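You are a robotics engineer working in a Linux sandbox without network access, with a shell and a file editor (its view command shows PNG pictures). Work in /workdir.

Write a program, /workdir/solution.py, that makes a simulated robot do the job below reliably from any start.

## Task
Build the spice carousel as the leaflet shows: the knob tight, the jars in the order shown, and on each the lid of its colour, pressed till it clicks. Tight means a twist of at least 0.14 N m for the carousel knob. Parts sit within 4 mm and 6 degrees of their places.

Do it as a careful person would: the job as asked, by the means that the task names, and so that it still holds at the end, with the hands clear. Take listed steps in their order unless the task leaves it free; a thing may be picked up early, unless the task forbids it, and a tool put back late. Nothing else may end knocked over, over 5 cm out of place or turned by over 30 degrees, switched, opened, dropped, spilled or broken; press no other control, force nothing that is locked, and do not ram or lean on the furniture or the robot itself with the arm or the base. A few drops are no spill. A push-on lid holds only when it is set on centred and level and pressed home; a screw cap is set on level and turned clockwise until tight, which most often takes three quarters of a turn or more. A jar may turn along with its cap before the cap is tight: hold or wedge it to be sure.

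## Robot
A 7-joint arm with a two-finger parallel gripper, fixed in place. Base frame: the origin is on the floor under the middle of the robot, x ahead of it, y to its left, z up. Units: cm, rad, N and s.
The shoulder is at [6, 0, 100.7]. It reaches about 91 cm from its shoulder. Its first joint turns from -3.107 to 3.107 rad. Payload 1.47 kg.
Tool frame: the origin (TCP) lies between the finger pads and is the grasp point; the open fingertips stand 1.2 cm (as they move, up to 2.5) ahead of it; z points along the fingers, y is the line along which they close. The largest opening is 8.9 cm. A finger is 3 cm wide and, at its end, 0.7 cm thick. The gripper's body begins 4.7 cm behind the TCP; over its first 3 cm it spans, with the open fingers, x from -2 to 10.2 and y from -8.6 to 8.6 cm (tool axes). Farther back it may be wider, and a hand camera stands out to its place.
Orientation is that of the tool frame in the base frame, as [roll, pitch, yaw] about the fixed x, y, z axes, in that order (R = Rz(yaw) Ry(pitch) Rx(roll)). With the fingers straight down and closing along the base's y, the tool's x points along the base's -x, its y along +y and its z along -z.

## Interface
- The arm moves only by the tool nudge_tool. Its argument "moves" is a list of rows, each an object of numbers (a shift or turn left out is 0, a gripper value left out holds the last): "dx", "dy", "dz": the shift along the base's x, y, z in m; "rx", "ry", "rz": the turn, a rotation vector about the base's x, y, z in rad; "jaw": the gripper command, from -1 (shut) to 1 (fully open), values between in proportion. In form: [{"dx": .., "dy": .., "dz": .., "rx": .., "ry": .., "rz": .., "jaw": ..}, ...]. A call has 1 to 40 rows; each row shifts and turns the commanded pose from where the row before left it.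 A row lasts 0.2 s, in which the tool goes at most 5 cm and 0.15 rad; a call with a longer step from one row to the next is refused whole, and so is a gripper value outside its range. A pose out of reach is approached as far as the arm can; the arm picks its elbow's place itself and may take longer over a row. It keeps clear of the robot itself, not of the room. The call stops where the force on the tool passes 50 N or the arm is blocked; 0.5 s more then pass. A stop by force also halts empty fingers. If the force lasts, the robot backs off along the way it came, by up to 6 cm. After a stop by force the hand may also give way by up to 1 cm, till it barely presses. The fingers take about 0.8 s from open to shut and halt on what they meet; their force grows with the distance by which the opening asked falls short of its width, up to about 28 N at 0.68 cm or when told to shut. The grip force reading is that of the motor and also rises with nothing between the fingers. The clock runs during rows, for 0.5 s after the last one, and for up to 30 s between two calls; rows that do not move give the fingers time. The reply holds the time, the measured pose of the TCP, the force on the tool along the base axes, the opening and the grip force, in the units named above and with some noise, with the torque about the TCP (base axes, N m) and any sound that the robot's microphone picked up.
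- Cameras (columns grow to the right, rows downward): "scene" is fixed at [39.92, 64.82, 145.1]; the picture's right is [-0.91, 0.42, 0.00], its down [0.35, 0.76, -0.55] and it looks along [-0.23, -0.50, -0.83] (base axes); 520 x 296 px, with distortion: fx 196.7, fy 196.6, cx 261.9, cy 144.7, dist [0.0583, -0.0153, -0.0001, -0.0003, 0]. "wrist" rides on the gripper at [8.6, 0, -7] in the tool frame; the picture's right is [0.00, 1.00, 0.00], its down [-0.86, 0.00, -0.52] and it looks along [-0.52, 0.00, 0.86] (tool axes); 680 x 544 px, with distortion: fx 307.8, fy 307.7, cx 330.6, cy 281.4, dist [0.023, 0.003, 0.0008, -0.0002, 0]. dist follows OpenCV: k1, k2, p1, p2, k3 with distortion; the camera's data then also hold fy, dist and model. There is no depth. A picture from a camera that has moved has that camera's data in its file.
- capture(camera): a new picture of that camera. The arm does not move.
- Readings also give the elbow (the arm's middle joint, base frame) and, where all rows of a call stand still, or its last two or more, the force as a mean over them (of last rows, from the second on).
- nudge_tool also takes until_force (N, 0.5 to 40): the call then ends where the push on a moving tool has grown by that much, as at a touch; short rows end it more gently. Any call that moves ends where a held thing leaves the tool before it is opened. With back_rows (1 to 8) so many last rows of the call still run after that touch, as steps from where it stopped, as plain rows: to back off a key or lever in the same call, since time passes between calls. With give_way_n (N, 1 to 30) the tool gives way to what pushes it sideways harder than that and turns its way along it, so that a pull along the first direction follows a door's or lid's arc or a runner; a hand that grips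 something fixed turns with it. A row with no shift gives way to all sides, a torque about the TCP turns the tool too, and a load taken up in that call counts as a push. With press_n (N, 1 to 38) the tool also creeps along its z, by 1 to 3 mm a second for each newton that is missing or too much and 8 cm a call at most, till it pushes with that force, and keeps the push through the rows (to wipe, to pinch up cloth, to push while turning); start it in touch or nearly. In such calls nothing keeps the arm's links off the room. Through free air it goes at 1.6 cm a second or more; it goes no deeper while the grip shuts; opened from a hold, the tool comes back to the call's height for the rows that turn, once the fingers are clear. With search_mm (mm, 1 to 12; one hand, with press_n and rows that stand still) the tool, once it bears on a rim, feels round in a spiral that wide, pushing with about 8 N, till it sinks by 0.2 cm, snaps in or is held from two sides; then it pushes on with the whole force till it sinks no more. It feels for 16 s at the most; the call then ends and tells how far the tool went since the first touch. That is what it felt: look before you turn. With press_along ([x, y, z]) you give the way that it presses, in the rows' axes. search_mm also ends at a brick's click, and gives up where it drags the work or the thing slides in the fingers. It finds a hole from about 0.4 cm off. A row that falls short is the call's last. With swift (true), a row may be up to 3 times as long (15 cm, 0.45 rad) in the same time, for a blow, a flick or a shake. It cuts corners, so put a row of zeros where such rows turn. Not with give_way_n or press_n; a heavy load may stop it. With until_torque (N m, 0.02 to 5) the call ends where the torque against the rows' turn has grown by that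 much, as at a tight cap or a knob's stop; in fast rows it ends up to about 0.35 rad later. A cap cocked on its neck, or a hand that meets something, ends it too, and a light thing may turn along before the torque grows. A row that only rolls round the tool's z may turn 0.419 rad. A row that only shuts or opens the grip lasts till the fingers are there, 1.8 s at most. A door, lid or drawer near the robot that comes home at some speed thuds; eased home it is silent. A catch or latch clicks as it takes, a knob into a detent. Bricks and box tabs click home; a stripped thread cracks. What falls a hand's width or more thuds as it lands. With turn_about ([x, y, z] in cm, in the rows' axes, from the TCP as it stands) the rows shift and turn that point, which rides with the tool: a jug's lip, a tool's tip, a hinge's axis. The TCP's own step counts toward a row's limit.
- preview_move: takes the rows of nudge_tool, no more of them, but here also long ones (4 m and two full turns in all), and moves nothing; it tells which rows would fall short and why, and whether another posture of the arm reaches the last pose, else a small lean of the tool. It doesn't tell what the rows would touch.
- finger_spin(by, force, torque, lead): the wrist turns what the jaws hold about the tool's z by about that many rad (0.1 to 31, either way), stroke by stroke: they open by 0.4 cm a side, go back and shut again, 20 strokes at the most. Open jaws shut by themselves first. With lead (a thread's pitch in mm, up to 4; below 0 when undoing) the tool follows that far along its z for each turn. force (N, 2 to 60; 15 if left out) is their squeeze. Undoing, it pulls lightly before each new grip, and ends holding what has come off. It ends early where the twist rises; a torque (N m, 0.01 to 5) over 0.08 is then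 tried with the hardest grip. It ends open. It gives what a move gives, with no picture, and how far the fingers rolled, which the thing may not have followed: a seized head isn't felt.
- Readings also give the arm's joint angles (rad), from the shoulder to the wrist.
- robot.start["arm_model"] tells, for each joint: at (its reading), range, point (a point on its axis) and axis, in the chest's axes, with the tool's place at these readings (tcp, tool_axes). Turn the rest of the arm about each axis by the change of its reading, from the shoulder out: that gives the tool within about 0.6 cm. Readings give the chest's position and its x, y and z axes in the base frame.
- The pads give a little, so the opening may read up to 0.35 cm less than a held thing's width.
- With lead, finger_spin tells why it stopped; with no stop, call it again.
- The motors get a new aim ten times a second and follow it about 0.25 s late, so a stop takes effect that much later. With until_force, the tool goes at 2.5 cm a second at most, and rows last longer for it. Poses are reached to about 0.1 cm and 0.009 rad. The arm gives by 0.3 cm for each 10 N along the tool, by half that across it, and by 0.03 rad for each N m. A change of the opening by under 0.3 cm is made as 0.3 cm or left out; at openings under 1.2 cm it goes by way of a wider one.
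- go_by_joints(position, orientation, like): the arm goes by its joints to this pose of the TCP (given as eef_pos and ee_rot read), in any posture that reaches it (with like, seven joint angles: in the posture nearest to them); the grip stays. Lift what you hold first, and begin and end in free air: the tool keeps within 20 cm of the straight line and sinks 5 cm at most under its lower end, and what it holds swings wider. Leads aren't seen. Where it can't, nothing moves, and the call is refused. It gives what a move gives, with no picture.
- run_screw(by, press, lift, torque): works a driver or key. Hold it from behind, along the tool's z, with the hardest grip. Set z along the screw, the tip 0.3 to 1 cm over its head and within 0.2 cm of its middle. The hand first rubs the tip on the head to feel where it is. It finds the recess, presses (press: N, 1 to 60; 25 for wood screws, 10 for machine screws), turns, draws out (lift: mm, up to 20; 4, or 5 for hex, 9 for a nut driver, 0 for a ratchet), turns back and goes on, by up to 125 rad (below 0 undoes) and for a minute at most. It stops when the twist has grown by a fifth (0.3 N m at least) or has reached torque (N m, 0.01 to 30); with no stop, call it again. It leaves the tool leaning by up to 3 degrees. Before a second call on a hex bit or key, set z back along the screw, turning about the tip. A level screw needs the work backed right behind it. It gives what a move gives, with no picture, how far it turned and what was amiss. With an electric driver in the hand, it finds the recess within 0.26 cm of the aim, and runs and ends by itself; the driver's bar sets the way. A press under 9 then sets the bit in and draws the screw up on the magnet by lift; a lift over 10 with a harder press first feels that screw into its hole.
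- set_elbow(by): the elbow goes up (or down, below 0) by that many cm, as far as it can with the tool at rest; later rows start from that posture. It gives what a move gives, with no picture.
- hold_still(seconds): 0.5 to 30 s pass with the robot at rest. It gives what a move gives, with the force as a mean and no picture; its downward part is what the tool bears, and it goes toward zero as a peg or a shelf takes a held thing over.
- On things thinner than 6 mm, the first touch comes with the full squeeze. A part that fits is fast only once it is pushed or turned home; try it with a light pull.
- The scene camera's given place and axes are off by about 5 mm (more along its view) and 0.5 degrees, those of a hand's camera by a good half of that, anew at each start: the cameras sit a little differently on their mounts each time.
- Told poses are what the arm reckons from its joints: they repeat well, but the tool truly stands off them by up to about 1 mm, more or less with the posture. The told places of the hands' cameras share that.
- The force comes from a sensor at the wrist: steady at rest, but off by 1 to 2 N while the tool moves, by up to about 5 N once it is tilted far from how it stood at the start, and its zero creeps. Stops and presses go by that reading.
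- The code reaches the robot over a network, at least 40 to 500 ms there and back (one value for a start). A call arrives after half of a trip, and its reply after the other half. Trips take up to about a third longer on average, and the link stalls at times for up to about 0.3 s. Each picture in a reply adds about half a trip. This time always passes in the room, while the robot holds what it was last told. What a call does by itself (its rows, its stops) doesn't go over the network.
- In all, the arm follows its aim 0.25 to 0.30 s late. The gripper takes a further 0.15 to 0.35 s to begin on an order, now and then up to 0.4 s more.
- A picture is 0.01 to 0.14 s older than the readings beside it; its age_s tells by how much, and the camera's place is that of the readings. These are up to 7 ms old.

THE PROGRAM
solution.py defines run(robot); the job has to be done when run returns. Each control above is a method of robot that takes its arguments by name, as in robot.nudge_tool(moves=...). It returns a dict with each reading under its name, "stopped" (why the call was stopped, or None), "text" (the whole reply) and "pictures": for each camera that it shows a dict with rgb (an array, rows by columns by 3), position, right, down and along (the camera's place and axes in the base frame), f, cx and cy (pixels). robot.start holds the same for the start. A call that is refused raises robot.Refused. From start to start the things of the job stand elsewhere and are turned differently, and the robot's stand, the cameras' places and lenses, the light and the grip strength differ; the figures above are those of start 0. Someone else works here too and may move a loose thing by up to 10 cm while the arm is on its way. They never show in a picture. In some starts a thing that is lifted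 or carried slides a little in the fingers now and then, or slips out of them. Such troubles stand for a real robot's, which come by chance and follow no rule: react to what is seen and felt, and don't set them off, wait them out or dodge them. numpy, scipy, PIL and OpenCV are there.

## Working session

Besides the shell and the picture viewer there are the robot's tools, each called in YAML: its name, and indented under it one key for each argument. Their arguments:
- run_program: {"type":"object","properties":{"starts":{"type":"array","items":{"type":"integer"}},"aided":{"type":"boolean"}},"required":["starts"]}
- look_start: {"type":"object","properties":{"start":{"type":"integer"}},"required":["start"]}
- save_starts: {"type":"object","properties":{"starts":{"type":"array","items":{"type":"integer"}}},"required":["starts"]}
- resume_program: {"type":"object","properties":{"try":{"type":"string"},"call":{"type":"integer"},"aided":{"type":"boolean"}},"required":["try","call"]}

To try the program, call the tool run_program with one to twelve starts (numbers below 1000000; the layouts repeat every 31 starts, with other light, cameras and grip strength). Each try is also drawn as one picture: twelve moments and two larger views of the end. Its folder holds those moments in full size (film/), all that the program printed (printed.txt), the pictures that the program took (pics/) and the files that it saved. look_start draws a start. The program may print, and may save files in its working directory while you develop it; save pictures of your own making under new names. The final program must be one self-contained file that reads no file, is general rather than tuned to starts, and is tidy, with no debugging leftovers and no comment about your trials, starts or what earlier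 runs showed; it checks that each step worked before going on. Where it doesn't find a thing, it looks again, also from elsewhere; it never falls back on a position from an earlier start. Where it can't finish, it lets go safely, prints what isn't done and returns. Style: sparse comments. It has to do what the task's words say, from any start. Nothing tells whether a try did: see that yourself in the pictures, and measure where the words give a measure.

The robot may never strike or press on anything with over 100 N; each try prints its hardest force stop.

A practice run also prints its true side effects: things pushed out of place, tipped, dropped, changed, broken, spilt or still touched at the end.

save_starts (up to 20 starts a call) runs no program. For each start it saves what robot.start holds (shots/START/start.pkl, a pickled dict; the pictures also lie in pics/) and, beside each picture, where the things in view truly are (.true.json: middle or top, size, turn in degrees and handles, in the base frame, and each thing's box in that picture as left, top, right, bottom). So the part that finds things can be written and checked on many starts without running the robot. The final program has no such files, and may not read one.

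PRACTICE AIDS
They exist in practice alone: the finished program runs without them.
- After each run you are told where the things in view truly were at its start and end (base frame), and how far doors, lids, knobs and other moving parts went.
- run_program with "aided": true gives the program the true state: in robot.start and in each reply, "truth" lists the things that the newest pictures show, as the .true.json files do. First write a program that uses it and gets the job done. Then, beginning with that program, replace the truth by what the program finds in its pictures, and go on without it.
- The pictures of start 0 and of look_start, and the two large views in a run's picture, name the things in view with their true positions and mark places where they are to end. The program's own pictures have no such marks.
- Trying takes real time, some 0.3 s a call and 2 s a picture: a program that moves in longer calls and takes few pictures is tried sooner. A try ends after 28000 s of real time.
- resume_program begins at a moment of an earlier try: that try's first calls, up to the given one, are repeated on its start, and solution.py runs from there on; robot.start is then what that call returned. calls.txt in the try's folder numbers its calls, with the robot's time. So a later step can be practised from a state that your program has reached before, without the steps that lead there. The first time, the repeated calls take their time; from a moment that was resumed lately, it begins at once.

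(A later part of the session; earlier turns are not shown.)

```bash
cd /workdir && cat src/d_arm.py src/z_dev.py
```

```text
def attitude(heading, tilt):
    """Tool axes with the camera looking toward the heading; a tilt below 0 raises the camera's side."""
    return turn(UP, heading) @ turn((0, -1, 0), tilt) @ np.diag([-1.0, 1.0, -1.0])


def stretch(position, axes):
    """Distance from the shoulder to the wrist joint at this tool pose."""
    along = axes[..., 2]
    offset = SHOULDER - (position - HAND_LENGTH * along)
    depth = (offset * along).sum(-1)
    return np.hypot(depth, np.sqrt(np.maximum((offset ** 2).sum(-1) - depth ** 2, 0)) - WRIST_OFFSET)


def bearing(position, heading, tilt):
    return azimuth(position - HAND_LENGTH * np.sin(tilt)[..., None] * flat(heading))


def roll(position, heading, tilt):
    """About what the last joint reads at this pose."""
    return wrap(bearing(position, heading, tilt) - heading - np.pi)


def forearm(position, axes):
    """Two points inside the forearm, and how far the hand is bent away from its line (0 is singular)."""
    along = axes[..., 2]
    end = position - HAND_LENGTH * along
    way = azimuth(end)
    side = flat(way + np.pi / 2)
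    offset = np.cross(along, side)
    wrist = end - WRIST_OFFSET * offset / norm(offset)[..., None]
    span = norm(wrist - SHOULDER)
    opening = np.arccos(np.clip((span ** 2 + FOREARM ** 2 - UPPER_ARM ** 2) / (2 * FOREARM * span), -1, 1))
    pitch = (np.arcsin((wrist[..., 2] - SHOULDER[2]) / span) - opening - 0.22)[..., None]
    line = np.cos(pitch) * flat(way) + np.sin(pitch) * UP
    bend = (along * np.cross(side, line)).sum(-1) + np.abs((along * side).sum(-1))
    return np.stack([wrist, wrist - 9 * line], -2), bend


def within_reach(position, heading, tilt):
    axes = attitude(heading, tilt)
    inner = apart(position - HAND_LENGTH * axes[..., 2], SHOULDER)
    rolled = np.abs(roll(position, heading, tilt)) + 0.5 * max(abs(tilt) - 0.3, 0)
    return (stretch(position, axes) < MAX_STRETCH) & (inner > 19) & (rolled < MAX_ROLL)


def leaned(position, axes):
    """These tool axes, leaned outward no more than is needed to reach the position."""
    options = turn(flat(azimuth(position) - np.pi / 2), np.arange(0, 0.9, 0.01)) @ axes
    return options[np.maximum(stretch(position, options), MAX_STRETCH).argmin()]


class Arm:
    """Moves the tool between poses given as position, heading and tilt."""

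    def __init__(self, robot):
        self.robot, self.heard = robot, ''
        self.take(robot.start)
        self.resync()
        self.read_attitude()

    def take(self, reply):
        self.reply, self.width, self.joints = reply, reply['width'], reply['joint angles']
        self.position = np.array(reply['eef_pos'], float)
        self.axes = Rotation.from_euler('xyz', reply['ee_rot']).as_matrix()
        self.heard += str(reply.get('heard') or '')
        self.stopped = reply.get('stopped')
        self.short = any('reach' in key for key in reply)
        logreply(self)  #DEV

    def call(self, control, **arguments):
        try:
            self.take(control(**arguments))
        except self.robot.Refused as refusal:
            self.resync()
            raise Trouble(f'a call was refused: {refusal}') from refusal

    def resync(self):
        self.aim = self.position, self.axes

    def read_attitude(self):
        self.heading = np.arctan2(-self.axes[0, 1], self.axes[1, 1])
        self.tilt = np.arctan2(-self.axes[2, 0], -self.axes[2, 2])

    def send(self, rows, **options):
        for first in range(0, len(rows), 40):
            self.call(self.robot.nudge_tool, moves=rows[first:first + 40], **options)
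            if self.stopped or self.short:
                return

    def path(self, stops):
        """Poses along the way, each with the index of the stop it leads to; turns avoid the last joint's end."""
        position, heading, tilt = self.aim[0], self.heading, self.tilt
        rolled = self.joints[6]
        for index, (goal, new_heading, new_tilt) in enumerate(stops):
            turning = wrap(new_heading - heading)
            rolled += wrap(bearing(goal, new_heading, new_tilt) - bearing(position, heading, tilt)) - turning
            laps = np.round((rolled - roll(goal, new_heading, new_tilt)) / (2 * np.pi))
            if abs(turning) > 0.2 or apart(goal, position) > 3:
                turning, rolled = turning + 2 * np.pi * laps, rolled - 2 * np.pi * laps
            count = int(max(norm(goal - position) / 3.5, np.hypot(turning, new_tilt - tilt) / 0.12) + 0.999)
            for share in np.linspace(0, 1, max(count, index == 0) + 1)[1:]:
                point = position + share * (goal - position)
                yield index, point, leaned(point, attitude(heading + share * turning, tilt + share * (new_tilt - tilt)))
            position, heading, tilt = goal, new_heading, new_tilt

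    def miss(self, position, axes):
        return norm(self.position - position), Rotation.from_matrix(self.axes @ axes.T).magnitude()

    def follow(self, stops, opening=None, **options):
        """Goes through these poses; tells whether it got to the last one without being stopped."""
        for _ in range(3):
            rows, poses = [], list(self.path(stops))
            for _, position, axes in poses:
                step = np.r_[(position - self.aim[0]) / 100, Rotation.from_matrix(axes @ self.aim[1].T).as_rotvec()]
                count = int(max(norm(step[:3]) / 0.048, norm(step[3:]) / 0.145)) + 1
                rows += [dict(zip(('dx', 'dy', 'dz', 'rx', 'ry', 'rz'), (step / count).tolist()))] * count
                self.aim = position, axes
            if opening is not None:
                rows[0] = dict(rows[0], jaw=2 * min(opening / OPEN, 1) - 1)
            self.send(rows, **options)
            _, self.heading, self.tilt = stops[-1]
            distance, angle = self.miss(*self.aim)
            if not (self.stopped or self.short) and distance < 0.35 and angle < 0.025:
                return True
            self.resync()
            if angle > 0.1:
                self.read_attitude()
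            if self.stopped:
                return False
            stops = stops[min(poses, key=lambda pose: np.dot(self.miss(*pose[1:]), (1, 20)))[0]:]
            self.raise_elbow()
        raise Trouble('the arm does not reach its goal')

    def move(self, position, **options):
        return self.follow([(position, self.heading, self.tilt)], **options)

    def set_opening(self, width):
        self.send([{'jaw': 2 * min(width / OPEN, 1) - 1}])

    def press(self, force, rows=3, **options):
        self.send([{}] * rows, press_n=force, press_along=[0, 0, -1], **options)
        self.resync()

    def spin(self, **options):
        """Turns what is between the fingers; tells how far they rolled and whether the twist stopped them."""
        self.call(self.robot.finger_spin, **options)
        self.resync()
        self.read_attitude()
        return abs(float(self.reply.get('fingers rolled', 0))), 'twist' in (self.stopped or '')

    def untwist(self):
        """Brings an arm that has turned over at the shoulder back to its usual posture; needs free air."""
        like = [azimuth(self.position), 0.1, 0, 1.6, 0, 1.5, roll(self.position, self.heading, self.tilt)]
        self.call(self.robot.go_by_joints, position=self.reply['eef_pos'], orientation=self.reply['ee_rot'],
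                  like=[float(angle) for angle in like])
        self.resync()

    def raise_elbow(self):
        """Brings an elbow that has swung aside back above the line from the shoulder to the wrist."""
        wrist = forearm(self.position, self.axes)[0][0]
        aside = (np.array(self.reply['elbow']) - SHOULDER) @ flat(azimuth(wrist) + np.pi / 2)
        if abs(aside) > 7:
            log('elbow', aside, self.reply['elbow'])  #DEV
            self.call(self.robot.set_elbow, by=40)
            log('elbow after', self.reply['elbow'], self.reply['text'][:150])  #DEV
            self.resync()


def grip_width(part):
    return 2 * (GRIPS[part.kind][0] if part.upright else part.radius)


def turns_up(part, tilt):
    """Whether the part, gripped with this tilt, is to be set down a quarter turn on."""
    return not part.upright and tilt in TIPPING


def grip_position(part, heading, tilt):
    """Where the TCP stands to grip the part."""
    axes, tip = attitude(heading, tilt), fingertip(grip_width(part))
    if turns_up(part, tilt):
        order = 1 if part.lying else -1
        room = np.array([part.radius, part.height / 2])[::order] - 0.2 - 1.5 * np.abs([np.sin(tilt), np.cos(tilt)])
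        down, ahead = np.minimum(room, (1.2, 0.9)[::order]) * [1, np.sign(tilt)]
        return part.middle - down * UP + ahead * flat(heading) - axes @ [0, 0, tip]
    low = part.foot + GRIPS[part.kind][1] * UP
    if not part.upright:
        low = part.middle - min(part.middle[2] - TABLE - 0.3, 1.2) * UP
    along = np.clip(1.4 * tilt, -0.8, 0.8)
    return low + (1.5 - abs(along)) * abs(np.sin(tilt)) * UP - axes @ [along, 0, tip]


def in_tool(part, position, axes):
    """The part in the frame of a tool that grips it from this pose."""
    return part.at((part.foot - position) @ axes * [1, 0, 1], axes.T @ part.axes)


def tilt_at_rest(part, tilt):
    return tilt - np.sign(tilt) * np.pi / 2 * turns_up(part, tilt)


def rest_pose(held, spot, heading, tilt):
    """The position at which the hand sets the held part down on this spot, and the part as it then rests."""
    axes = attitude(heading, tilt)
    rest = held.at(spot, axes @ held.axes).resting(spot)
    return rest.middle - axes @ held.middle, rest


def skin(boxes, spacing):
    points = []
    for box in boxes:
        cloud = grid(*[np.linspace(low, high, int(abs(high - low) / spacing) + 2) for low, high in box])
        points.append(cloud[((cloud == cloud.min(0)) | (cloud == cloud.max(0))).any(1)])
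    return np.vstack(points)


@functools.cache
def hand_clouds(width):
    """Points on the fingers, and on the rest of the hand with its plug, camera and wrist, in the tool frame."""
    boxes = hand_boxes(width)
    fingers = [box for box in boxes if box[2][1] > fingertip(width) - 2]
    fittings = [((-5.1, -2), (-2, 2), (-12.5, -8.2)), ((7.3, 10.1), (-1.7, 1.7), (-9.7, -6.5)),
                ((3.5, 7.5), (-1, 1), (-12.5, -10))]
    around = flat(np.linspace(0, 2 * np.pi, 16, endpoint=False))
    wrist = [around * radii - depth * UP for depth, radii in (
        (10, [2.7, 5, 0]), (12.5, [3.2, 4.6, 0]), (15, 3.9), (17.5, 5), (20, 6), (23, 6.2), (26, 6.2), (29, 6.2),
        (32, 6.2))]
    return skin(fingers, 0.9), np.vstack([skin([box for box in boxes if box not in fingers] + fittings, 1.3), *wrist])


def clearance(points, table, parts):
    """The least distance of each cloud of points from the room and from the parts, taken as solid down to the table."""
    least = table.clearance(points).min(-1)
    for part in parts:
        for place, radius, top in part.columns():
            low = (points[..., 2] < top + 7).any(0)
            gaps = np.maximum(apart(points[:, low], place) - radius, points[:, low, 2] - top)
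            least = np.minimum(least, gaps.min(-1, initial=np.inf))
    return least


def hand_costs(positions, headings, tilt, lift, opening, table, parts):
    """How cramped each of these poses is, with a lift above it to be within reach; inf where it cannot be."""
    costs = np.full(len(headings), np.inf)
    good = within_reach(positions + lift * UP, headings, tilt)
    if good.any():
        positions, headings, axes = positions[good], headings[good], attitude(headings[good], tilt)
        fingers, body = (positions[:, None] + cloud @ np.swapaxes(axes, 1, 2) for cloud in hand_clouds(opening))
        bones, bend = forearm(positions, axes)
        close = [part for part in parts if apart(part.middle, positions[0]) < part.extent + 20 + 25 * abs(tilt)]
        near, far = clearance(fingers, table, close), clearance(body, table, close)
        free = (near > 0) & (far > 0.3) & (body[..., 2].min(1) > TABLE + 0.6) & (clearance(bones, table, parts) > 6)
        if abs(tilt) > 0.8:
            free &= (bend > 0.2) & (np.abs(direction(np.einsum('ni,nij->nj', bones[:, 0] - bones[:, 1], axes))) < 2.6)
        cost = np.exp(-near / 0.35) + np.exp((0.4 - far) / 0.5) + 0.01 * roll(positions, headings, tilt) ** 2
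        costs[good] = np.where(free & (bend > -0.2), cost + 0.3 * np.exp(-bend / 0.15), np.inf)
    return costs


import pickle, time  #DEV
np.set_printoptions(precision=2, suppress=True, linewidth=200)  #DEV
LOG = open('log.txt', 'w'); STATE = dict(n=0, t=0, views=[], truth={}, t0=time.time(), short=[])  #DEV
def fmt(a):  #DEV
    if isinstance(a, (float, np.floating)): return f'{a:.2f}'  #DEV
    if isinstance(a, list) and a and isinstance(a[0], (float, np.floating)): return str(np.array(a))  #DEV
    return str(a)  #DEV
def log(*a):  #DEV
    line = f"{STATE['n']} " + ' '.join(fmt(x) for x in a); LOG.write(line + '\n'); LOG.flush()  #DEV
    if a[0] == 'TROUBLE': STATE['short'].append(line)  #DEV
def logreply(arm):  #DEV
    r = arm.reply  #DEV
    if 'text' in r and hasattr(arm, 'aim'): STATE['n'] += 1  #DEV
    for t in r.get('truth') or []: STATE['truth'][t['name']] = t  #DEV
    skip = ('text', 'truth', 'pictures', 'chest axes', 'chest position', 'elbow', 't', 'eef_pos', 'ee_rot', 'ft_force', 'ft_torque', 'width', 'grip_force', 'joint angles', 'mean force', "joints allow a turn about the tool's z of", 'arm_model')  #DEV
    extra = {k[:30]: str(v)[:70] for k, v in r.items() if v is not None and k not in skip}  #DEV
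    e = arm.position - arm.aim[0] if hasattr(arm, 'aim') else 0  #DEV
    log('  .', r['t'], arm.position, 'e', e, 'F', r['ft_force'], 'w', r['width'], 'q', np.array(r['joint angles']), extra or '')  #DEV
def logview(job, picture):  #DEV
    STATE['n'] += 1  #DEV
    STATE['views'].append(dict(n=STATE['n'], mount=job.mount, hand=(job.arm.position, job.arm.axes, job.arm.width), cam={k: v for k, v in picture.items() if k != 'rgb'},  #DEV
        parts=[(p.kind, p.foot, p.axes, p.colour) for p in (job.scene.parts() if job.scene else []) + ([job.in_hand()] if job.held else [])], held=job.held and (job.held.kind, job.held.foot, job.held.axes, job.held.colour), built=job.scene and list(job.scene.built), table=job.scene and vars(job.scene.table), order=job.scene and job.scene.order, first=job.scene and job.scene.first_hole))  #DEV
    pickle.dump(STATE['views'], open('views.pkl', 'wb'))  #DEV
def logstock(job, wanted):  #DEV
    log('stock', len(job.loose), 'of', len(wanted), ' '.join(f'{n}{p.middle[:2].round(1)}' + ('' if p.upright else str(p.axis)) for n, p in job.loose.items()))  #DEV
def logtruth(job, name):  #DEV
    pass  #DEV
def logend(job):  #DEV
    print('done', len(job.done), 'real', round(time.time() - STATE['t0']), 'cpu', round(time.process_time()), *STATE['short'][:8], sep='; ')  #DEV
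```

```bash
cd /workdir && sed -n 1,430p src/e_job.py
```

```text
class Scene:
    """What is known of the table, of the loose parts on it and of the carousel."""

    def __init__(self, table, order):
        self.table, self.order = table, order
        self.loose, self.built, self.dropped, self.refuted = {}, {}, {}, []
        self.first_hole = 0
        names = [(kind, None) for kind in ('turntable', 'ring', 'sleeve', 'knob')]
        names += [(kind, colour) for kind in ('jar', 'lid') for colour in order]
        self.needed = {part.name: part for part in (Part(kind, UP, colour=colour) for kind, colour in names)}

    def parts(self, *without):
        return [part for part in (*self.built.values(), *self.loose.values()) if part.name not in without]

    def seat(self, part):
        """Where this part's foot belongs."""
        spot = self.built['base'].foot
        if part.kind == 'lid':
            spot = self.built[f'{part.colour} jar'].foot
        elif part.kind == 'jar':
            spot = self.hole(part.colour, self.first_hole)
        return np.r_[spot[:2], TABLE + SEATS[part.kind]]

    def hole(self, colour, first):
        return self.built['ring'].holes()[(first - self.order.index(colour)) % 6]

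    def mismatch(self, views, part):
        return off_colour(colour_of(views, part, self.table, self.parts()), part)

    def take_stock(self, views, again=True):
        """Finds the carousel and all loose parts; on a later look, those not seen where they were may have fallen."""
        if len(self.built) > 1:
            self.find_carousel(views, 12)
        else:
            base = find_standing(views, self.table, [Part('base', UP)], [])
            if not base:
                raise Trouble('the base was not found')
            self.built = {'base': base[0]}
        wanted = [part for name, part in self.needed.items() if name not in self.built]
        found = {part.name: part for part in find_standing(views, self.table, wanted, [*self.built.values()])}
        before, self.loose = self.loose, {name: part for name, part in found.items() if part.radius > 5 or not again}
        for name, part in found.items():
            if part.radius < 5 and name in before and norm(part.middle - before[name].middle) < 0.7:
                self.loose[name] = before[name].resting(part.middle)
        for part in wanted:
            if again and part.radius < 5 and part.name not in self.loose:
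                hints = [known[part.name].middle for known in (self.dropped, before, found) if part.name in known]
                fallen = find_fallen(views, self.table, part, self.parts(), hints, self.refuted)
                if fallen:
                    self.loose[part.name] = fallen
        logstock(self, wanted)  #DEV

    def carousel_at(self, x):
        """The built parts after a shift and a turn of the whole; further numbers shift single jars in their holes."""
        centre, spin, parts = self.built['base'].foot, turn(UP, x[2]), []
        for part in self.built.values():
            foot = centre + [x[0], x[1], 0] + spin @ (part.foot - centre)
            if part.colour and len(x) > 3:
                foot[:2] += x[3:].reshape(-1, 2)[COLOURS.index(part.colour)]
            parts.append(part.at(foot, spin @ part.axes))
        return parts

    def find_carousel(self, views, half=0.6, extra=()):
        """Measures the carousel anew, within this distance of where it was."""
        guide = start = self.built.get('ring') or self.built.get('turntable') or self.built['base']
        others = [*self.loose.values(), *extra] if half < 2 else []
        if half > 2:
            plane = plane_grid(guide.foot, half + 10, 0.16)
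            scores = circle_map(views, plane, TOPS[guide.kind]) * (apart(plane, guide.foot) < half)
            start = guide.at(peaks(scores, plane, 1, 1)[0])
        stack = [part.at(part.foot + start.foot - guide.foot) for part in self.built.values()]
        found = find_near(views, start, others + stack, min(half, 0.6))[0]
        x = np.r_[(found.foot - guide.foot)[:2], direction((found.axes @ guide.axes.T)[:, 0])]
        if half > 2:
            x = max((x + [0, 0, k * np.pi / 3] for k in range(6)), key=lambda y: self.likeness(views, self.carousel_at(y)))
        before, self.built = self.built, {part.name: part for part in self.carousel_at(x)}
        for name, part in self.built.items():
            if part.colour:
                self.built[name] = part.at(self.seat(part))
        y = fit(views, self.carousel_at, [0.3, 0.3, 0.05] + [0.05] * 12, others)
        self.built = {part.name: part for part in self.carousel_at(y)}
        score, count = match(views, self.built[guide.name], others + [*self.built.values()])
        log('carousel', self.built['base'].foot[:2], 'moved', (self.built['base'].foot - before['base'].foot)[:2], x[2] + y[2], 'score', score, count)  #DEV
        if score < 0.2 or count < 25:
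            self.built = before
            raise Trouble('the carousel is not where it was')

    def likeness(self, views, stack):
        """How well the pictures bear out the jars and lids of this carousel."""
        return sum(match(views, part, stack)[0] - 0.4 * off_colour(colour_of(views, part, self.table, stack), part)
                   for part in stack if part.colour)

    def confirm(self, view, name):
        """Measures a loose part anew from close by."""
        part, score, count = find_near([view], self.loose[name], self.parts())
        log('confirm', name, (part.foot - self.loose[name].foot)[:2], score, count, 'colour', self.mismatch([view], part))  #DEV
        if score < (0.22 if self.mismatch([view], part) < 0.5 else 0.4) or count < 12:
            self.refuted.append(self.loose.pop(name))
            raise Trouble(f'the {name} is not where it was')
        if wrong_way_round([view], part, self.parts()):
            self.loose[name] = part.flipped()
            raise Trouble(f'the {name} lies the other way round')
        self.loose[name] = part
        return part

    def neighbours_stayed(self, view, part):
        for other in self.loose.values():
            if other.name != part.name and apart(other.middle, part.middle) < other.extent + 18:
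                if len(view.edges(other, self.parts())[0]) > 0.6 * len(other.outline(view.eye)[0]):
                    if find_near([view], other, self.parts(), 0.4)[1] < 0.17:
                        log('neighbour', other.name)  #DEV
                        return False
        return True

    def find_seated(self, views, name):
        """The named part if it shows in its place in the carousel, fastened or not."""
        part = self.built.get(name, self.needed[name])
        seat = self.seat(part)
        part, score, count = find_near(views, part.at(seat), self.parts(), 0.25)
        log('seated', name, (part.foot - seat)[:2], score, count, 'colour', self.mismatch(views, part))  #DEV
        coloured = part.kind in ('jar', 'sleeve') or self.mismatch(views, part) < (0.33 if part.colour else 0.45)
        return part if score > 0.22 and count > 20 and coloured and apart(part.foot, seat) < 0.4 else None

    def spare(self, part):
        return NARROW if part.upright and part.foot[2] > TABLE + 0.5 else WIDE

    def costs(self, part, tilt, headings=HEADINGS):
        """For each heading, how cramped it is to hold the part where it stands, in the carousel or on the table."""
        lift, others = 3, self.parts(part.name)
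        if self.spare(part) == NARROW:
            lift, others = TABLE + ENTRIES[part.kind] + 1 - part.foot[2], self.parts(part.name, f'{part.colour} jar')
        return hand_costs(grip_position(part, headings, tilt), headings, tilt, lift, grip_width(part) + self.spare(part),
                          self.table, others)

    def plan(self, part, noise):
        """Tilt, heading at the pick and heading at the seat for building this part in, or None."""
        seat = self.seat(part)
        tilts = np.zeros(1) if part.kind == 'knob' else TILTS
        pick, place = (np.array([self.costs(posed, tilt) for tilt in tilts]) for posed in (part, part.at(seat)))
        turning = HEADINGS[None, :] - HEADINGS[:, None]
        costs = pick[:, :, None] + place[:, None, :] + 0.02 * np.abs(wrap(turning))
        costs += 1.5 * (tilts[:, None, None] - GRIPS[part.kind][2]) ** 2 + noise(costs.shape)
        if part.kind == 'ring':
            costs += 0.1 * np.cos(6 * (direction(part.axes[:, 0]) + turning - azimuth(seat)))
        tilt, first, second = np.unravel_index(costs.argmin(), costs.shape)
        log('plan', part.name, costs.min(), 'tilt', tilts[tilt], wrap(HEADINGS[first] - azimuth(part.foot)), wrap(HEADINGS[second] - azimuth(seat)), pick[tilt, first], place[tilt, second])  #DEV
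        return (tilts[tilt], HEADINGS[first], HEADINGS[second]) if costs.min() < np.inf else None

    def grips(self, part):
        """Ways (cost, tilt, heading) to lift the part off the table; those that turn a tipped one up cost least."""
        options = []
        for tilt in TILTS if part.upright else np.r_[TIPPING, TILTS[::2]]:
            headings, extra = HEADINGS, 1.5 * (tilt - GRIPS[part.kind][2]) ** 2 + 1.5 * (not part.upright)
            if turns_up(part, tilt):
                extra = 0.3 * (part.kind == 'lid' and (tilt > 0) != part.lying)
            if part.lying:
                headings = direction(part.axis) + np.pi * np.array([tilt > 0] if turns_up(part, tilt) else [0, 1])
            costs = self.costs(part, tilt, headings) + extra
            options += [(cost, tilt, heading) for cost, heading in zip(costs, headings) if cost < np.inf]
        return sorted(options)

    def free_spots(self, part, avoid):
        """Places on the table with room all round, the handiest first."""
        table = self.table
        spots = table.origin + grid(steps(40, 1.5), steps(40, 1.5), [0]) @ table.axes.T
        room = np.minimum(table.room(spots) + (1 if part.radius > 5 else -1), table.left - table.local(spots)[:, 1] - 5)
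        for other in [*self.parts(part.name), *avoid]:
            room = np.minimum(room, apart(spots, other.middle) - (9.1 if other.kind == 'base' else other.extent))
        merit = np.minimum(room - part.extent, 7) - 0.5 * np.maximum(np.abs(apart(spots, SHOULDER) - 50) - 13, 0)
        merit, fits = np.exp(merit - 0.02 * apart(spots, part.middle)), room > part.extent + 1
        return peaks(merit[fits], spots[fits], min((fits.sum() + 3) // 4, 40), 3.5)

    def plan_aside(self, held, tilt, source, avoid):
        """Spot and heading for setting a part down with room round it and, if it is then tipped, a way to turn it up."""
        opening = grip_width(source) + WIDE
        for spot in self.free_spots(source, avoid) + [source.middle] * (source.upright and not avoid):
            positions, rests = zip(*(rest_pose(held, spot, heading, tilt) for heading in HEADINGS))
            costs = hand_costs(np.array(positions), HEADINGS, tilt, 10, opening, self.table, self.parts(held.name))
            for index in np.argsort(costs)[:(costs < 1.5).sum():2]:
                if rests[index].upright or min(self.grips(rests[index]), default=[9])[0] < 1:
                    log('aside', spot, tilt, wrap(HEADINGS[index] - azimuth(spot)), costs[index])  #DEV
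                    return spot, HEADINGS[index]
        return None

    def choose_holes(self):
        """Chooses the hole for the first jar so that all jars and lids are handiest to put in."""
        def by_tilt(part):
            return np.array([self.costs(part, tilt).min() for tilt in TILTS])

        small = [part for part in self.loose.values() if part.colour and part.upright]
        picks = {part.name: by_tilt(part) + 1.5 * TILTS ** 2 for part in small}
        places = {kind: [by_tilt(Part(kind, np.r_[hole[:2], TABLE + SEATS[kind]])) for hole in self.built['ring'].holes()]
                  for kind in ('jar', 'lid')}
        self.first_hole = min(range(6), key=lambda first: sum(
            min((picks[part.name] + places[part.kind][(first - self.order.index(part.colour)) % 6]).min(), 3)
            for part in small))


class Job:
    def __init__(self, robot):
        self.robot, self.arm = robot, Arm(robot)
        self.random = np.random.default_rng(0)
        self.mount = np.zeros(6)
        self.scene = self.home = self.held = self.source = None
        self.gap = self.rest_tilt = self.knob_turn = 0.0
        self.fastened, self.done, self.rechecked = set(), set(), set()

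    # Looking

    def look(self):
        picture = self.robot.capture(camera='wrist')['pictures']['wrist']
        logview(self, picture)  #DEV
        return View(picture, self.mount, (self.arm.position, self.arm.axes, self.arm.width))

    def overlook(self, middle, turns):
        """Pictures of the whole table from above its middle, with the camera looking these ways."""
        way, views = azimuth(middle), []
        for swing, tilt, height in turns:
            position = SHOULDER + min(apart(middle, SHOULDER) - 14, 52) * flat(way) - 6 * flat(way + swing)
            position[2] = TABLE + height
            self.travel(position, way + swing, tilt, OPEN)
            views.append(self.look())
        return views

    def find_workplace(self):
        """The middle between the two bamboo discs."""
        arm, start = self.arm, self.robot.start['pictures']
        views = [View(start['scene']), View(start['wrist'], hand=(arm.position, arm.axes, arm.width))]
        middle, sure = find_discs(views)
        if sure[0] < 0.2:
            middle = SHOULDER + 60 * flat(0.3)
        for swing in (-1.6, -0.6, 0.6, 1.6):
            self.home = np.r_[(SHOULDER + 40 * flat(azimuth(middle)))[:2], TABLE + 40]
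            arm.follow([(self.home, arm.heading + azimuth(self.home) - azimuth(arm.position), 0.0)], OPEN)
            self.travel(self.home, azimuth(middle) + swing, 0.0)
            views += [self.look(), View(self.robot.capture(camera='scene')['pictures']['scene'])]
            middle, sure = find_discs(views)
            if sure[1] > 0.35:
                break
        return middle

    def get_bearings(self):
        """Finds the table, reads the leaflet, and finds all parts while fitting the camera's seat to them."""
        middle, views = self.find_workplace(), []
        for turns in SURVEYS:
            views += self.overlook(middle, turns)
            large = find_standing(views, Table(views, middle), [Part(kind, UP) for kind in LARGE], [])
            if len(large) < 3:
                continue
            self.mount, _ = calibrate(views, large)
            table = Table(views, middle)
            order = read_order(views, table)
            if order:
                scene = self.scene = Scene(table, order)
                scene.take_stock(views, again=False)
                self.mount, parts = calibrate(views, scene.parts())
                for part in parts:
                    (scene.built if part.kind == 'base' else scene.loose)[part.name] = part
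                log('mount', self.mount, order, table.left - table.right, table.back - table.front)  #DEV
                return
        raise Trouble('the large parts or the leaflet were not found')

    def survey(self, name):
        """Looks over the table for everything, and from more sides if the named part does not show."""
        scene, views = self.scene, []
        for turns in SURVEYS:
            views += self.overlook(scene.table.origin, turns)
            seated = scene.find_seated(views, name)
            if seated and seated.radius > 5:
                scene.built.setdefault(name, seated)
            elif not seated and name not in self.fastened:
                scene.built.pop(name, None)
            scene.take_stock(views)
            if name not in scene.built and name not in scene.loose:
                seated = scene.find_seated(views, name)
                if seated:
                    scene.built[name] = seated
            if name in scene.built or (name in scene.loose and scene.loose[name].upright):
                return

    def in_hand(self):
        """The held part as it stands in the room."""
        part = self.held
        return part.at(self.arm.position + self.arm.axes @ part.foot, self.arm.axes @ part.axes)

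    def measure_held(self, view):
        """Finds how the held part sits between the fingers."""
        arm, part, others = self.arm, self.held, self.scene.parts()
        pivot = np.array([0, 0, fingertip(arm.width) - 0.7])

        def shifted(x):
            pitch = turn((0, 1, 0), x[..., 2])
            return pivot + x[..., [0, 3, 1]] + pitch @ (part.foot - pivot), pitch @ part.axes

        def build(x):
            foot, axes = shifted(x)
            return [part.at(arm.position + arm.axes @ foot, arm.axes @ axes @ turn(UP, x[4]))]

        spread = [0.3, 0.3, 0.05, 0.1, 0.1 if part.kind == 'ring' else 1e-4]
        x = fit([view], build, spread, others, (7, 4, 2.5, 1.5))
        options = [(0.25, np.zeros(5)), (match([view], build(x)[0], others)[0], x)]
        for along in steps(1.2, 0.3):
            trials = grid(along + steps(0.1, 0.1), steps(1.2, 0.1), steps(0.3, 0.05), steps(0.15, 0.15), [0])
            feet, axes = shifted(trials)
            best = best_pose([view], self.in_hand(), arm.position + feet @ arm.axes.T, arm.axes @ axes, others)
            x = fit([view], build, spread, others, start=trials[best])
            options.append((0.82 * match([view], build(x)[0], others)[0], x))
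        x = max(options, key=lambda option: option[0] - 0.06 * norm(option[1][:3] * [1, 1, 3]))[1]
        log('held', part.name, x, match([view], build(x)[0], others)[0], options[1][0])  #DEV
        foot, axes = shifted(x)
        self.held = part.at(foot, axes @ turn(UP, x[4]))

    # Moving

    def cruise(self, position):
        """This position at the height at which fingers and load pass over everything."""
        load = fingertip(self.arm.width) + 0.8
        if self.held:
            load = norm(self.held.foot) + (0.3 if self.in_hand().upright else 2.5)
        return np.r_[position[:2], TABLE + load + (18.2 if self.scene and 'knob' in self.scene.built else 16.2)]

    def roomy(self, position):
        """The nearest position at which the hand can turn freely."""
        if self.scene is None:
            return position
        table = self.scene.table
        ahead, aside, height = table.local(position)
        return table.origin + table.axes @ [min(ahead, table.back - 5), min(aside, table.left - 16), height]

    def straighten(self):
        """Brings the elbow up and the shoulder back if they have swung round."""
        self.arm.raise_elbow()
        if abs(self.arm.joints[2]) > 1.3:
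            log('untwist', self.arm.joints)  #DEV
            self.cross(self.home, azimuth(self.home) + np.pi, 0.0)
            self.arm.untwist()

    def travel(self, goal, heading, tilt, opening=None):
        if not self.held:
            self.straighten()
        self.cross(goal, heading, tilt, opening)

    def cross(self, goal, heading, tilt, opening=None):
        """Goes up, across with the hand hanging fairly straight, and down to the goal."""
        arm = self.arm
        leave, arrive = (np.r_[p[:2], max(p[2], self.cruise(p)[2])] for p in (arm.aim[0], goal))
        before, after = np.clip([arm.tilt, tilt], -0.7, 0.5)
        stops = [(leave, arm.heading, arm.tilt), (leave, arm.heading, before)] * int(leave[2] > arm.aim[0][2] + 0.3)
        for point, way, lean in ((leave, arm.heading, before), (arrive, heading, after)):
            inner = self.roomy(point)
            if apart(inner, point) > 1:
                spare = roll(inner, way, lean)
                stops.append((inner, way + spare - np.clip(spare, -MAX_ROLL, MAX_ROLL), lean))
        stops += [(arrive, heading, after), (arrive, heading, tilt), (goal, heading, tilt)]
        if not arm.follow(stops, opening):
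            self.check_hold()
            raise Trouble(f'the arm was stopped on its way: {arm.stopped}')

    def rise(self):
        position = self.cruise(self.arm.aim[0])
        if position[2] > self.arm.aim[0][2]:
            self.arm.move(position)

    def holding(self):
        return self.held is not None and abs(self.arm.width - self.gap) < 1.0

    def check_hold(self):
        if self.held and not self.holding():
            name = self.held.name
            self.scene.dropped[name], self.held = self.in_hand(), None
            raise Trouble(f'the {name} left the fingers')

    def upright_tilt(self):
        return np.arctan2(-self.held.axis[0], -self.held.axis[2])

    # Handling

    def pick(self, name, tilt, heading):
        arm, scene = self.arm, self.scene
        part = scene.loose[name]
        width, spare = grip_width(part), scene.spare(part)

        def approach(over):
            way = heading + part.lying * wrap(2 * (direction(part.axis) - heading)) / 2
            position = grip_position(part, way, tilt)
            if over:
                fingers = fingertip(width) * np.cos(tilt) + 1.5 * abs(np.sin(tilt))
                position[2] = max(top for _, _, top in part.columns()) + 2 + fingers
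            arm.resync()
            if not arm.follow([(position, way, tilt)], until_force=6):
                raise Trouble(f'the fingers met something on their way to the {name}')

        self.travel(self.cruise(grip_position(part, heading, tilt)), heading, tilt, width + spare)
        view = self.look()
        part = scene.confirm(view, name)
        if name not in self.rechecked and not scene.neighbours_stayed(view, part):
            self.rechecked.add(name)
            raise Trouble(f'something near the {name} has moved')
        approach(over=True)
        part = scene.confirm(self.look(), name)
        approach(over=False)
        arm.set_opening(0)
        log('grip', name, arm.width, tilt)  #DEV
        if abs(arm.width - width) > 0.45:
            arm.set_opening(width + spare)
            raise Trouble(f'the {name} is not between the fingers')
        del scene.loose[name]
        scene.dropped.pop(name, None)
        self.held, self.source = in_tool(part, arm.position, arm.axes), part
        self.gap, self.rest_tilt = arm.width, tilt_at_rest(part, tilt)
        from_wall = scene.table.left - scene.table.local(part.middle)[1] - part.extent
        arm.move(arm.aim[0] + 1.5 * UP + np.clip(from_wall - 1, -1, 0) * scene.table.axes[:, 1])
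        self.check_hold()

    def let_go(self, spare):
        part, self.held = self.in_hand(), None
        self.arm.set_opening(self.gap + spare + 0.05)
        return part

    def set_down(self, spot, heading):
        arm, tilt = self.arm, self.rest_tilt
        position, rest = rest_pose(self.held, spot, heading, tilt)
        self.travel(self.cruise(position), heading, tilt)
        self.check_hold()
        self.measure_held(self.look())
        if rest.upright:
            tilt = np.clip(self.upright_tilt(), TIPPING[0] - 0.05, TIPPING[-1] + 0.05)
        position, rest = rest_pose(self.held, spot, heading, tilt)
```

```bash
cd /workdir && sed -n '431,$p' src/e_job.py
```

```text
        arm.follow([(position + 9 * UP, heading, tilt)])
        arm.move(position - 0.5 * UP, until_force=3)
        self.check_hold()
        log('set down', self.held.name, arm.position - position, arm.stopped)  #DEV
        if arm.position[2] > position[2] + 1.0:
            raise Trouble('the place for setting down is taken')
        self.scene.loose[rest.name] = self.let_go(WIDE).resting(spot)
        self.rise()

    def move_aside(self, name, avoid=()):
        """Moves a part to a free spot, a tipped one turned a quarter if possible; if it is hemmed in, a neighbour."""
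        scene = self.scene
        target = scene.loose[name]
        gaps = {part: apart(part.middle, target.middle) - part.extent for part in scene.loose.values()}
        for part in [target] + sorted((part for part in gaps if part is not target and gaps[part] < 10), key=gaps.get):
            grips = sorted(scene.grips(part), key=lambda grip: grip[0] + 0.05 * self.random.random())
            shunned = [*avoid] + [Part('ring', target.middle)] * (part is not target) + [target] * target.upright
            for tilt in dict.fromkeys(tilt for _, tilt, _ in grips):
                heading = next(heading for _, other, heading in grips if other == tilt)
                held = in_tool(part, grip_position(part, heading, tilt), attitude(heading, tilt))
                plan = scene.plan_aside(held, tilt_at_rest(part, tilt), part, shunned)
                if plan:
                    log('move aside', part.name, part.axis, tilt, wrap(heading - azimuth(part.middle)))  #DEV
                    self.pick(part.name, tilt, heading)
                    return self.set_down(*plan)
        raise Trouble(f'there is no way to move the {name}')

    def make_room(self):
        """Clears the turntable's place, and slides the base nearer if the hand could not stand upright over it."""
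        scene = self.scene
        base = scene.built['base']
        goal, excess = base.foot, apart(base.foot, SHOULDER) - MAX_BASE_DISTANCE
        if excess > 0:
            goals = base.foot + np.vstack([length * flat(azimuth(base.foot) + np.pi + steps(1.2, 0.1))
                                           for length in np.arange(0.5, excess + 3, 0.25)])
            goals = goals[apart(goals, SHOULDER) < MAX_BASE_DISTANCE - 0.5]
            crowding = sum(apart(goals, part.middle) < part.extent + (7.5 if part.radius > 5 else 9.6)
                           for part in scene.loose.values())
            goal = goals[(crowding + 0.2 * apart(goals, base.foot)).argmin()]
        for part in list(scene.loose.values()):
            if part.radius < 5 and apart(part.middle, goal) < part.extent + (9.6 if excess > 0 else 9.0):
                self.move_aside(part.name, [base.at(goal)])
        if excess > 0:
            self.slide_base(goal)

    def slide_base(self, goal):
        """Draws the base over the table by the foot of its post."""
        arm, scene = self.arm, self.scene
        base, tilts = scene.built['base'], TILTS[TILTS < -0.45]
        post = Part('turntable', SEATS['turntable'] * UP)
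        costs = np.array([sum(
            hand_costs(place + grip_position(post, HEADINGS, tilt), HEADINGS, tilt, 14, 3, scene.table,
                       [*scene.loose.values(), base.at(place)]) for place in (base.foot, goal)) for tilt in tilts])
        if costs.min() == np.inf:
            raise Trouble('there is no way to grip the post')
        row, column = np.unravel_index(costs.argmin(), costs.shape)
        offset = grip_position(post, HEADINGS[column], tilts[row])
        self.travel(self.cruise(base.foot + offset), HEADINGS[column], tilts[row], 4)
        scene.find_carousel([self.look()])
        if not arm.move(scene.built['base'].foot + offset, until_force=6):
            raise Trouble('the fingers met something beside the post')
        arm.set_opening(0)
        arm.move(goal + offset, until_force=25)
        arm.set_opening(4)
        scene.built['base'] = base.at(np.r_[(arm.position - offset)[:2], TABLE])
        self.rise()
        scene.find_carousel([self.look()], 3)
        if apart(scene.built['base'].foot, SHOULDER) > MAX_BASE_DISTANCE:
            raise Trouble('the base did not come near enough')

    # Building

    def over_seat(self, heading, height):
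        """The pose that holds the part upright over its seat with its foot this high above the table."""
        tilt = self.upright_tilt()
        foot = np.r_[self.scene.seat(self.held)[:2], TABLE + height]
        return foot - attitude(heading, tilt) @ self.held.foot, heading, tilt

    def hover(self, heading):
        """Carries the held part over its seat and measures both."""
        position, _, tilt = self.over_seat(heading, 0)
        self.travel(self.cruise(position), heading, tilt)
        self.check_hold()
        view = self.look()
        self.measure_held(view)
        if self.held.radius < 5:
            self.scene.find_carousel([view], extra=[self.in_hand()])
        if self.held.kind == 'knob' and (abs(self.upright_tilt()) > 0.06 or abs(self.held.middle[0]) > 0.35):
            raise Trouble('the knob sits askew in the fingers')
        if abs(self.upright_tilt() - self.rest_tilt) > 0.15:
            raise Trouble(f'the {self.held.name} has turned in the fingers')

    def descend(self, heading):
        """Lowers the held part over its seat until it bears on something."""
        arm, entry, rest = self.arm, ENTRIES[self.held.kind], RESTS[self.held.kind]
        height = max(self.in_hand().foot[2] - TABLE, entry + 2)
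        arm.follow([self.over_seat(heading, height), self.over_seat(heading, entry + 1.6)])
        self.check_hold()
        arm.resync()
        arm.follow([self.over_seat(heading, entry + 0.8), self.over_seat(heading, rest - 0.4)], until_force=4)
        if not arm.stopped and arm.move(arm.aim[0] - 0.5 * UP, until_force=3) and arm.reply['ft_force'][2] < 3:
            self.check_hold()
            raise Trouble(f'there is nothing under the {self.held.name}')

    def lower(self, heading):
        """Brings the held part down to its seat, feeling for the way in or aiming anew if it catches."""
        name, kind, seat = self.held.name, self.held.kind, self.scene.seat(self.held)
        low = TABLE + RESTS[kind] + 0.35
        for attempt in range(6):
            foot = self.in_hand().foot
            if attempt == 0 or (foot[2] > TABLE + ENTRIES[kind] - 0.3 and apart(foot, seat) > 0.25):
                self.descend(heading)
            else:
                self.arm.press(7, search_mm=4)
                if self.holding() and self.in_hand().foot[2] > low:
                    self.measure_held(self.look())
            self.check_hold()
            log('lowered', name, self.in_hand().foot - [*seat[:2], low - 0.35], self.arm.reply['ft_force'])  #DEV
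            if self.in_hand().foot[2] < low:
                return
        raise Trouble(f'the {name} does not go down to its seat')

    def snap_on(self, name):
        """Presses the lid in the fingers until it clicks."""
        for force in (26, 34):
            self.arm.press(force, rows=4)
            log('pressed', force, self.arm.heard, self.arm.position, self.arm.reply.get('mean force'))  #DEV
            if 'snap' in self.arm.heard or 'click' in self.arm.heard:
                return self.fastened.add(name)
        raise Trouble(f'the {name} did not click')

    def screw_on(self):
        """Turns the knob between the fingers down the stud until it is tight."""
        arm, knob = self.arm, self.scene.built['knob']
        for _ in range(10):
            rolled, stiff = arm.spin(by=12, force=15, torque=KNOB_TORQUE, lead=KNOB_LEAD)
            self.knob_turn += rolled
            log('spin', rolled, arm.stopped, arm.position - knob.foot)  #DEV
            if stiff and self.knob_turn > KNOB_LEAST_TURN:
                self.fastened.add('knob')
                self.rise()
                return arm.follow([(arm.aim[0], arm.heading + arm.joints[6] / 2, 0.0)])
            if stiff:
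                arm.spin(by=-self.knob_turn - 2, force=15, lead=-KNOB_LEAD)
                self.knob_turn = 0.0
            left = max(RESTS['knob'] - SEATS['knob'] - 0.1 * KNOB_LEAD * self.knob_turn / (2 * np.pi), 0)
            arm.follow([(grip_position(knob, arm.heading, 0.0) + left * UP, arm.heading, 0.0)])
        raise Trouble('the knob does not get tight')

    def put_in(self, name, attempt):
        """Takes a loose part, turning it up first if it has fallen over, and sets it on its seat."""
        scene = self.scene
        for _ in range(6):
            if name not in scene.loose:
                raise Trouble(f'the {name} was not found')
            part = scene.loose[name]
            plan = part.upright and scene.plan(part, lambda shape: 0.1 * attempt * self.random.random(shape))
            if plan:
                break
            self.move_aside(name)
        else:
            raise Trouble(f'there is no way to put the {name} in its place')
        tilt, first, second = plan
        self.pick(name, tilt, first)
        self.hover(second)
        self.arm.heard = ''
        self.lower(second)
        seat = scene.seat(part)
        if part.kind == 'lid':
            self.snap_on(name)
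        if part.kind == 'knob':
            self.held, self.knob_turn = None, 0.0
            scene.built[name] = Part('knob', seat)
            return self.screw_on()
        scene.built[name] = part.at(seat, turn(UP, direction(self.let_go(NARROW).axes[:, 0])))
        self.rise()

    def fasten(self, name):
        """Goes back to a knob or a lid that sits in its place but is not fast yet."""
        arm, scene = self.arm, self.scene
        part = scene.built[name]
        tilts = np.zeros(1) if part.kind == 'knob' else TILTS
        costs = np.array([scene.costs(part, tilt) + 1.5 * tilt ** 2 for tilt in tilts])
        if costs.min() == np.inf:
            raise Trouble(f'there is no way to grip the {name}')
        row, column = np.unravel_index(costs.argmin(), costs.shape)
        heading, tilt = HEADINGS[column], tilts[row]
        self.travel(self.cruise(grip_position(part, heading, tilt)), heading, tilt, grip_width(part) + NARROW)
        scene.find_carousel([self.look()])
        position = grip_position(scene.built[name], heading, tilt) + (RESTS[part.kind] - SEATS[part.kind]) * UP
        if not arm.move(position, until_force=6):
            raise Trouble(f'the fingers met something on their way to the {name}')
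        if part.kind == 'knob':
            return self.screw_on()
        arm.set_opening(0)
        arm.heard = ''
        try:
            self.snap_on(name)
        finally:
            arm.set_opening(grip_width(part) + NARROW)
            self.rise()

    def step(self, name, attempt):
        scene = self.scene
        kind = scene.needed[name].kind
        if name not in scene.built:
            if kind == 'turntable':
                self.make_room()
            if kind == 'jar' and not any(part.colour for part in scene.built.values()):
                scene.choose_holes()
            self.put_in(name, attempt)
        elif kind in ('knob', 'lid') and name not in self.fastened:
            self.fasten(name)
        else:
            return
        view = self.look()
        scene.find_carousel([view])
        if not scene.find_seated([view], name):
            raise Trouble(f'the {name} does not show in its place')

    def free_hand(self):
        if self.holding():
            self.rise()
            plan = self.scene.plan_aside(self.held, self.rest_tilt, self.source, [])
            if not plan:
                raise Trouble(f'there is no room to set the {self.held.name} down')
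            self.set_down(*plan)
        self.held = None
        self.rise()

    def build(self):
        self.get_bearings()
        for name in self.scene.needed:
            for attempt in range(ATTEMPTS):
                try:
                    if attempt:
                        self.free_hand()
                        self.survey(name)
                    self.step(name, attempt)
                    break
                except Trouble as trouble:
                    log('TROUBLE', name, trouble)  #DEV
                    if attempt == ATTEMPTS - 1:
                        raise
            self.done.add(name)
        self.inspect()

    def inspect(self):
        """Takes the hand well clear and checks that every part is still in its place."""
        scene = self.scene
        views = self.overlook(scene.table.origin, SURVEYS[1])
        scene.find_carousel(views, 12)
        for name, part in scene.built.items():
            if part.kind in ('ring', 'knob', 'lid') and not scene.find_seated(views, name):
                self.done.discard(name)
                raise Trouble(f'the {name} does not show in its place')

    def give_up(self, reason):
        try:
            self.free_hand()
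        except Trouble:
            self.arm.set_opening(OPEN)
        left = [name for name in self.scene.needed if name not in self.done] if self.scene else ['everything']
        print(f'Stopped because {reason}. Not done: {", ".join(left)}.')


def run(robot):
    job = Job(robot)
    try:
        job.build()
    except Trouble as trouble:
        job.give_up(trouble)
    logend(job)  #DEV
```

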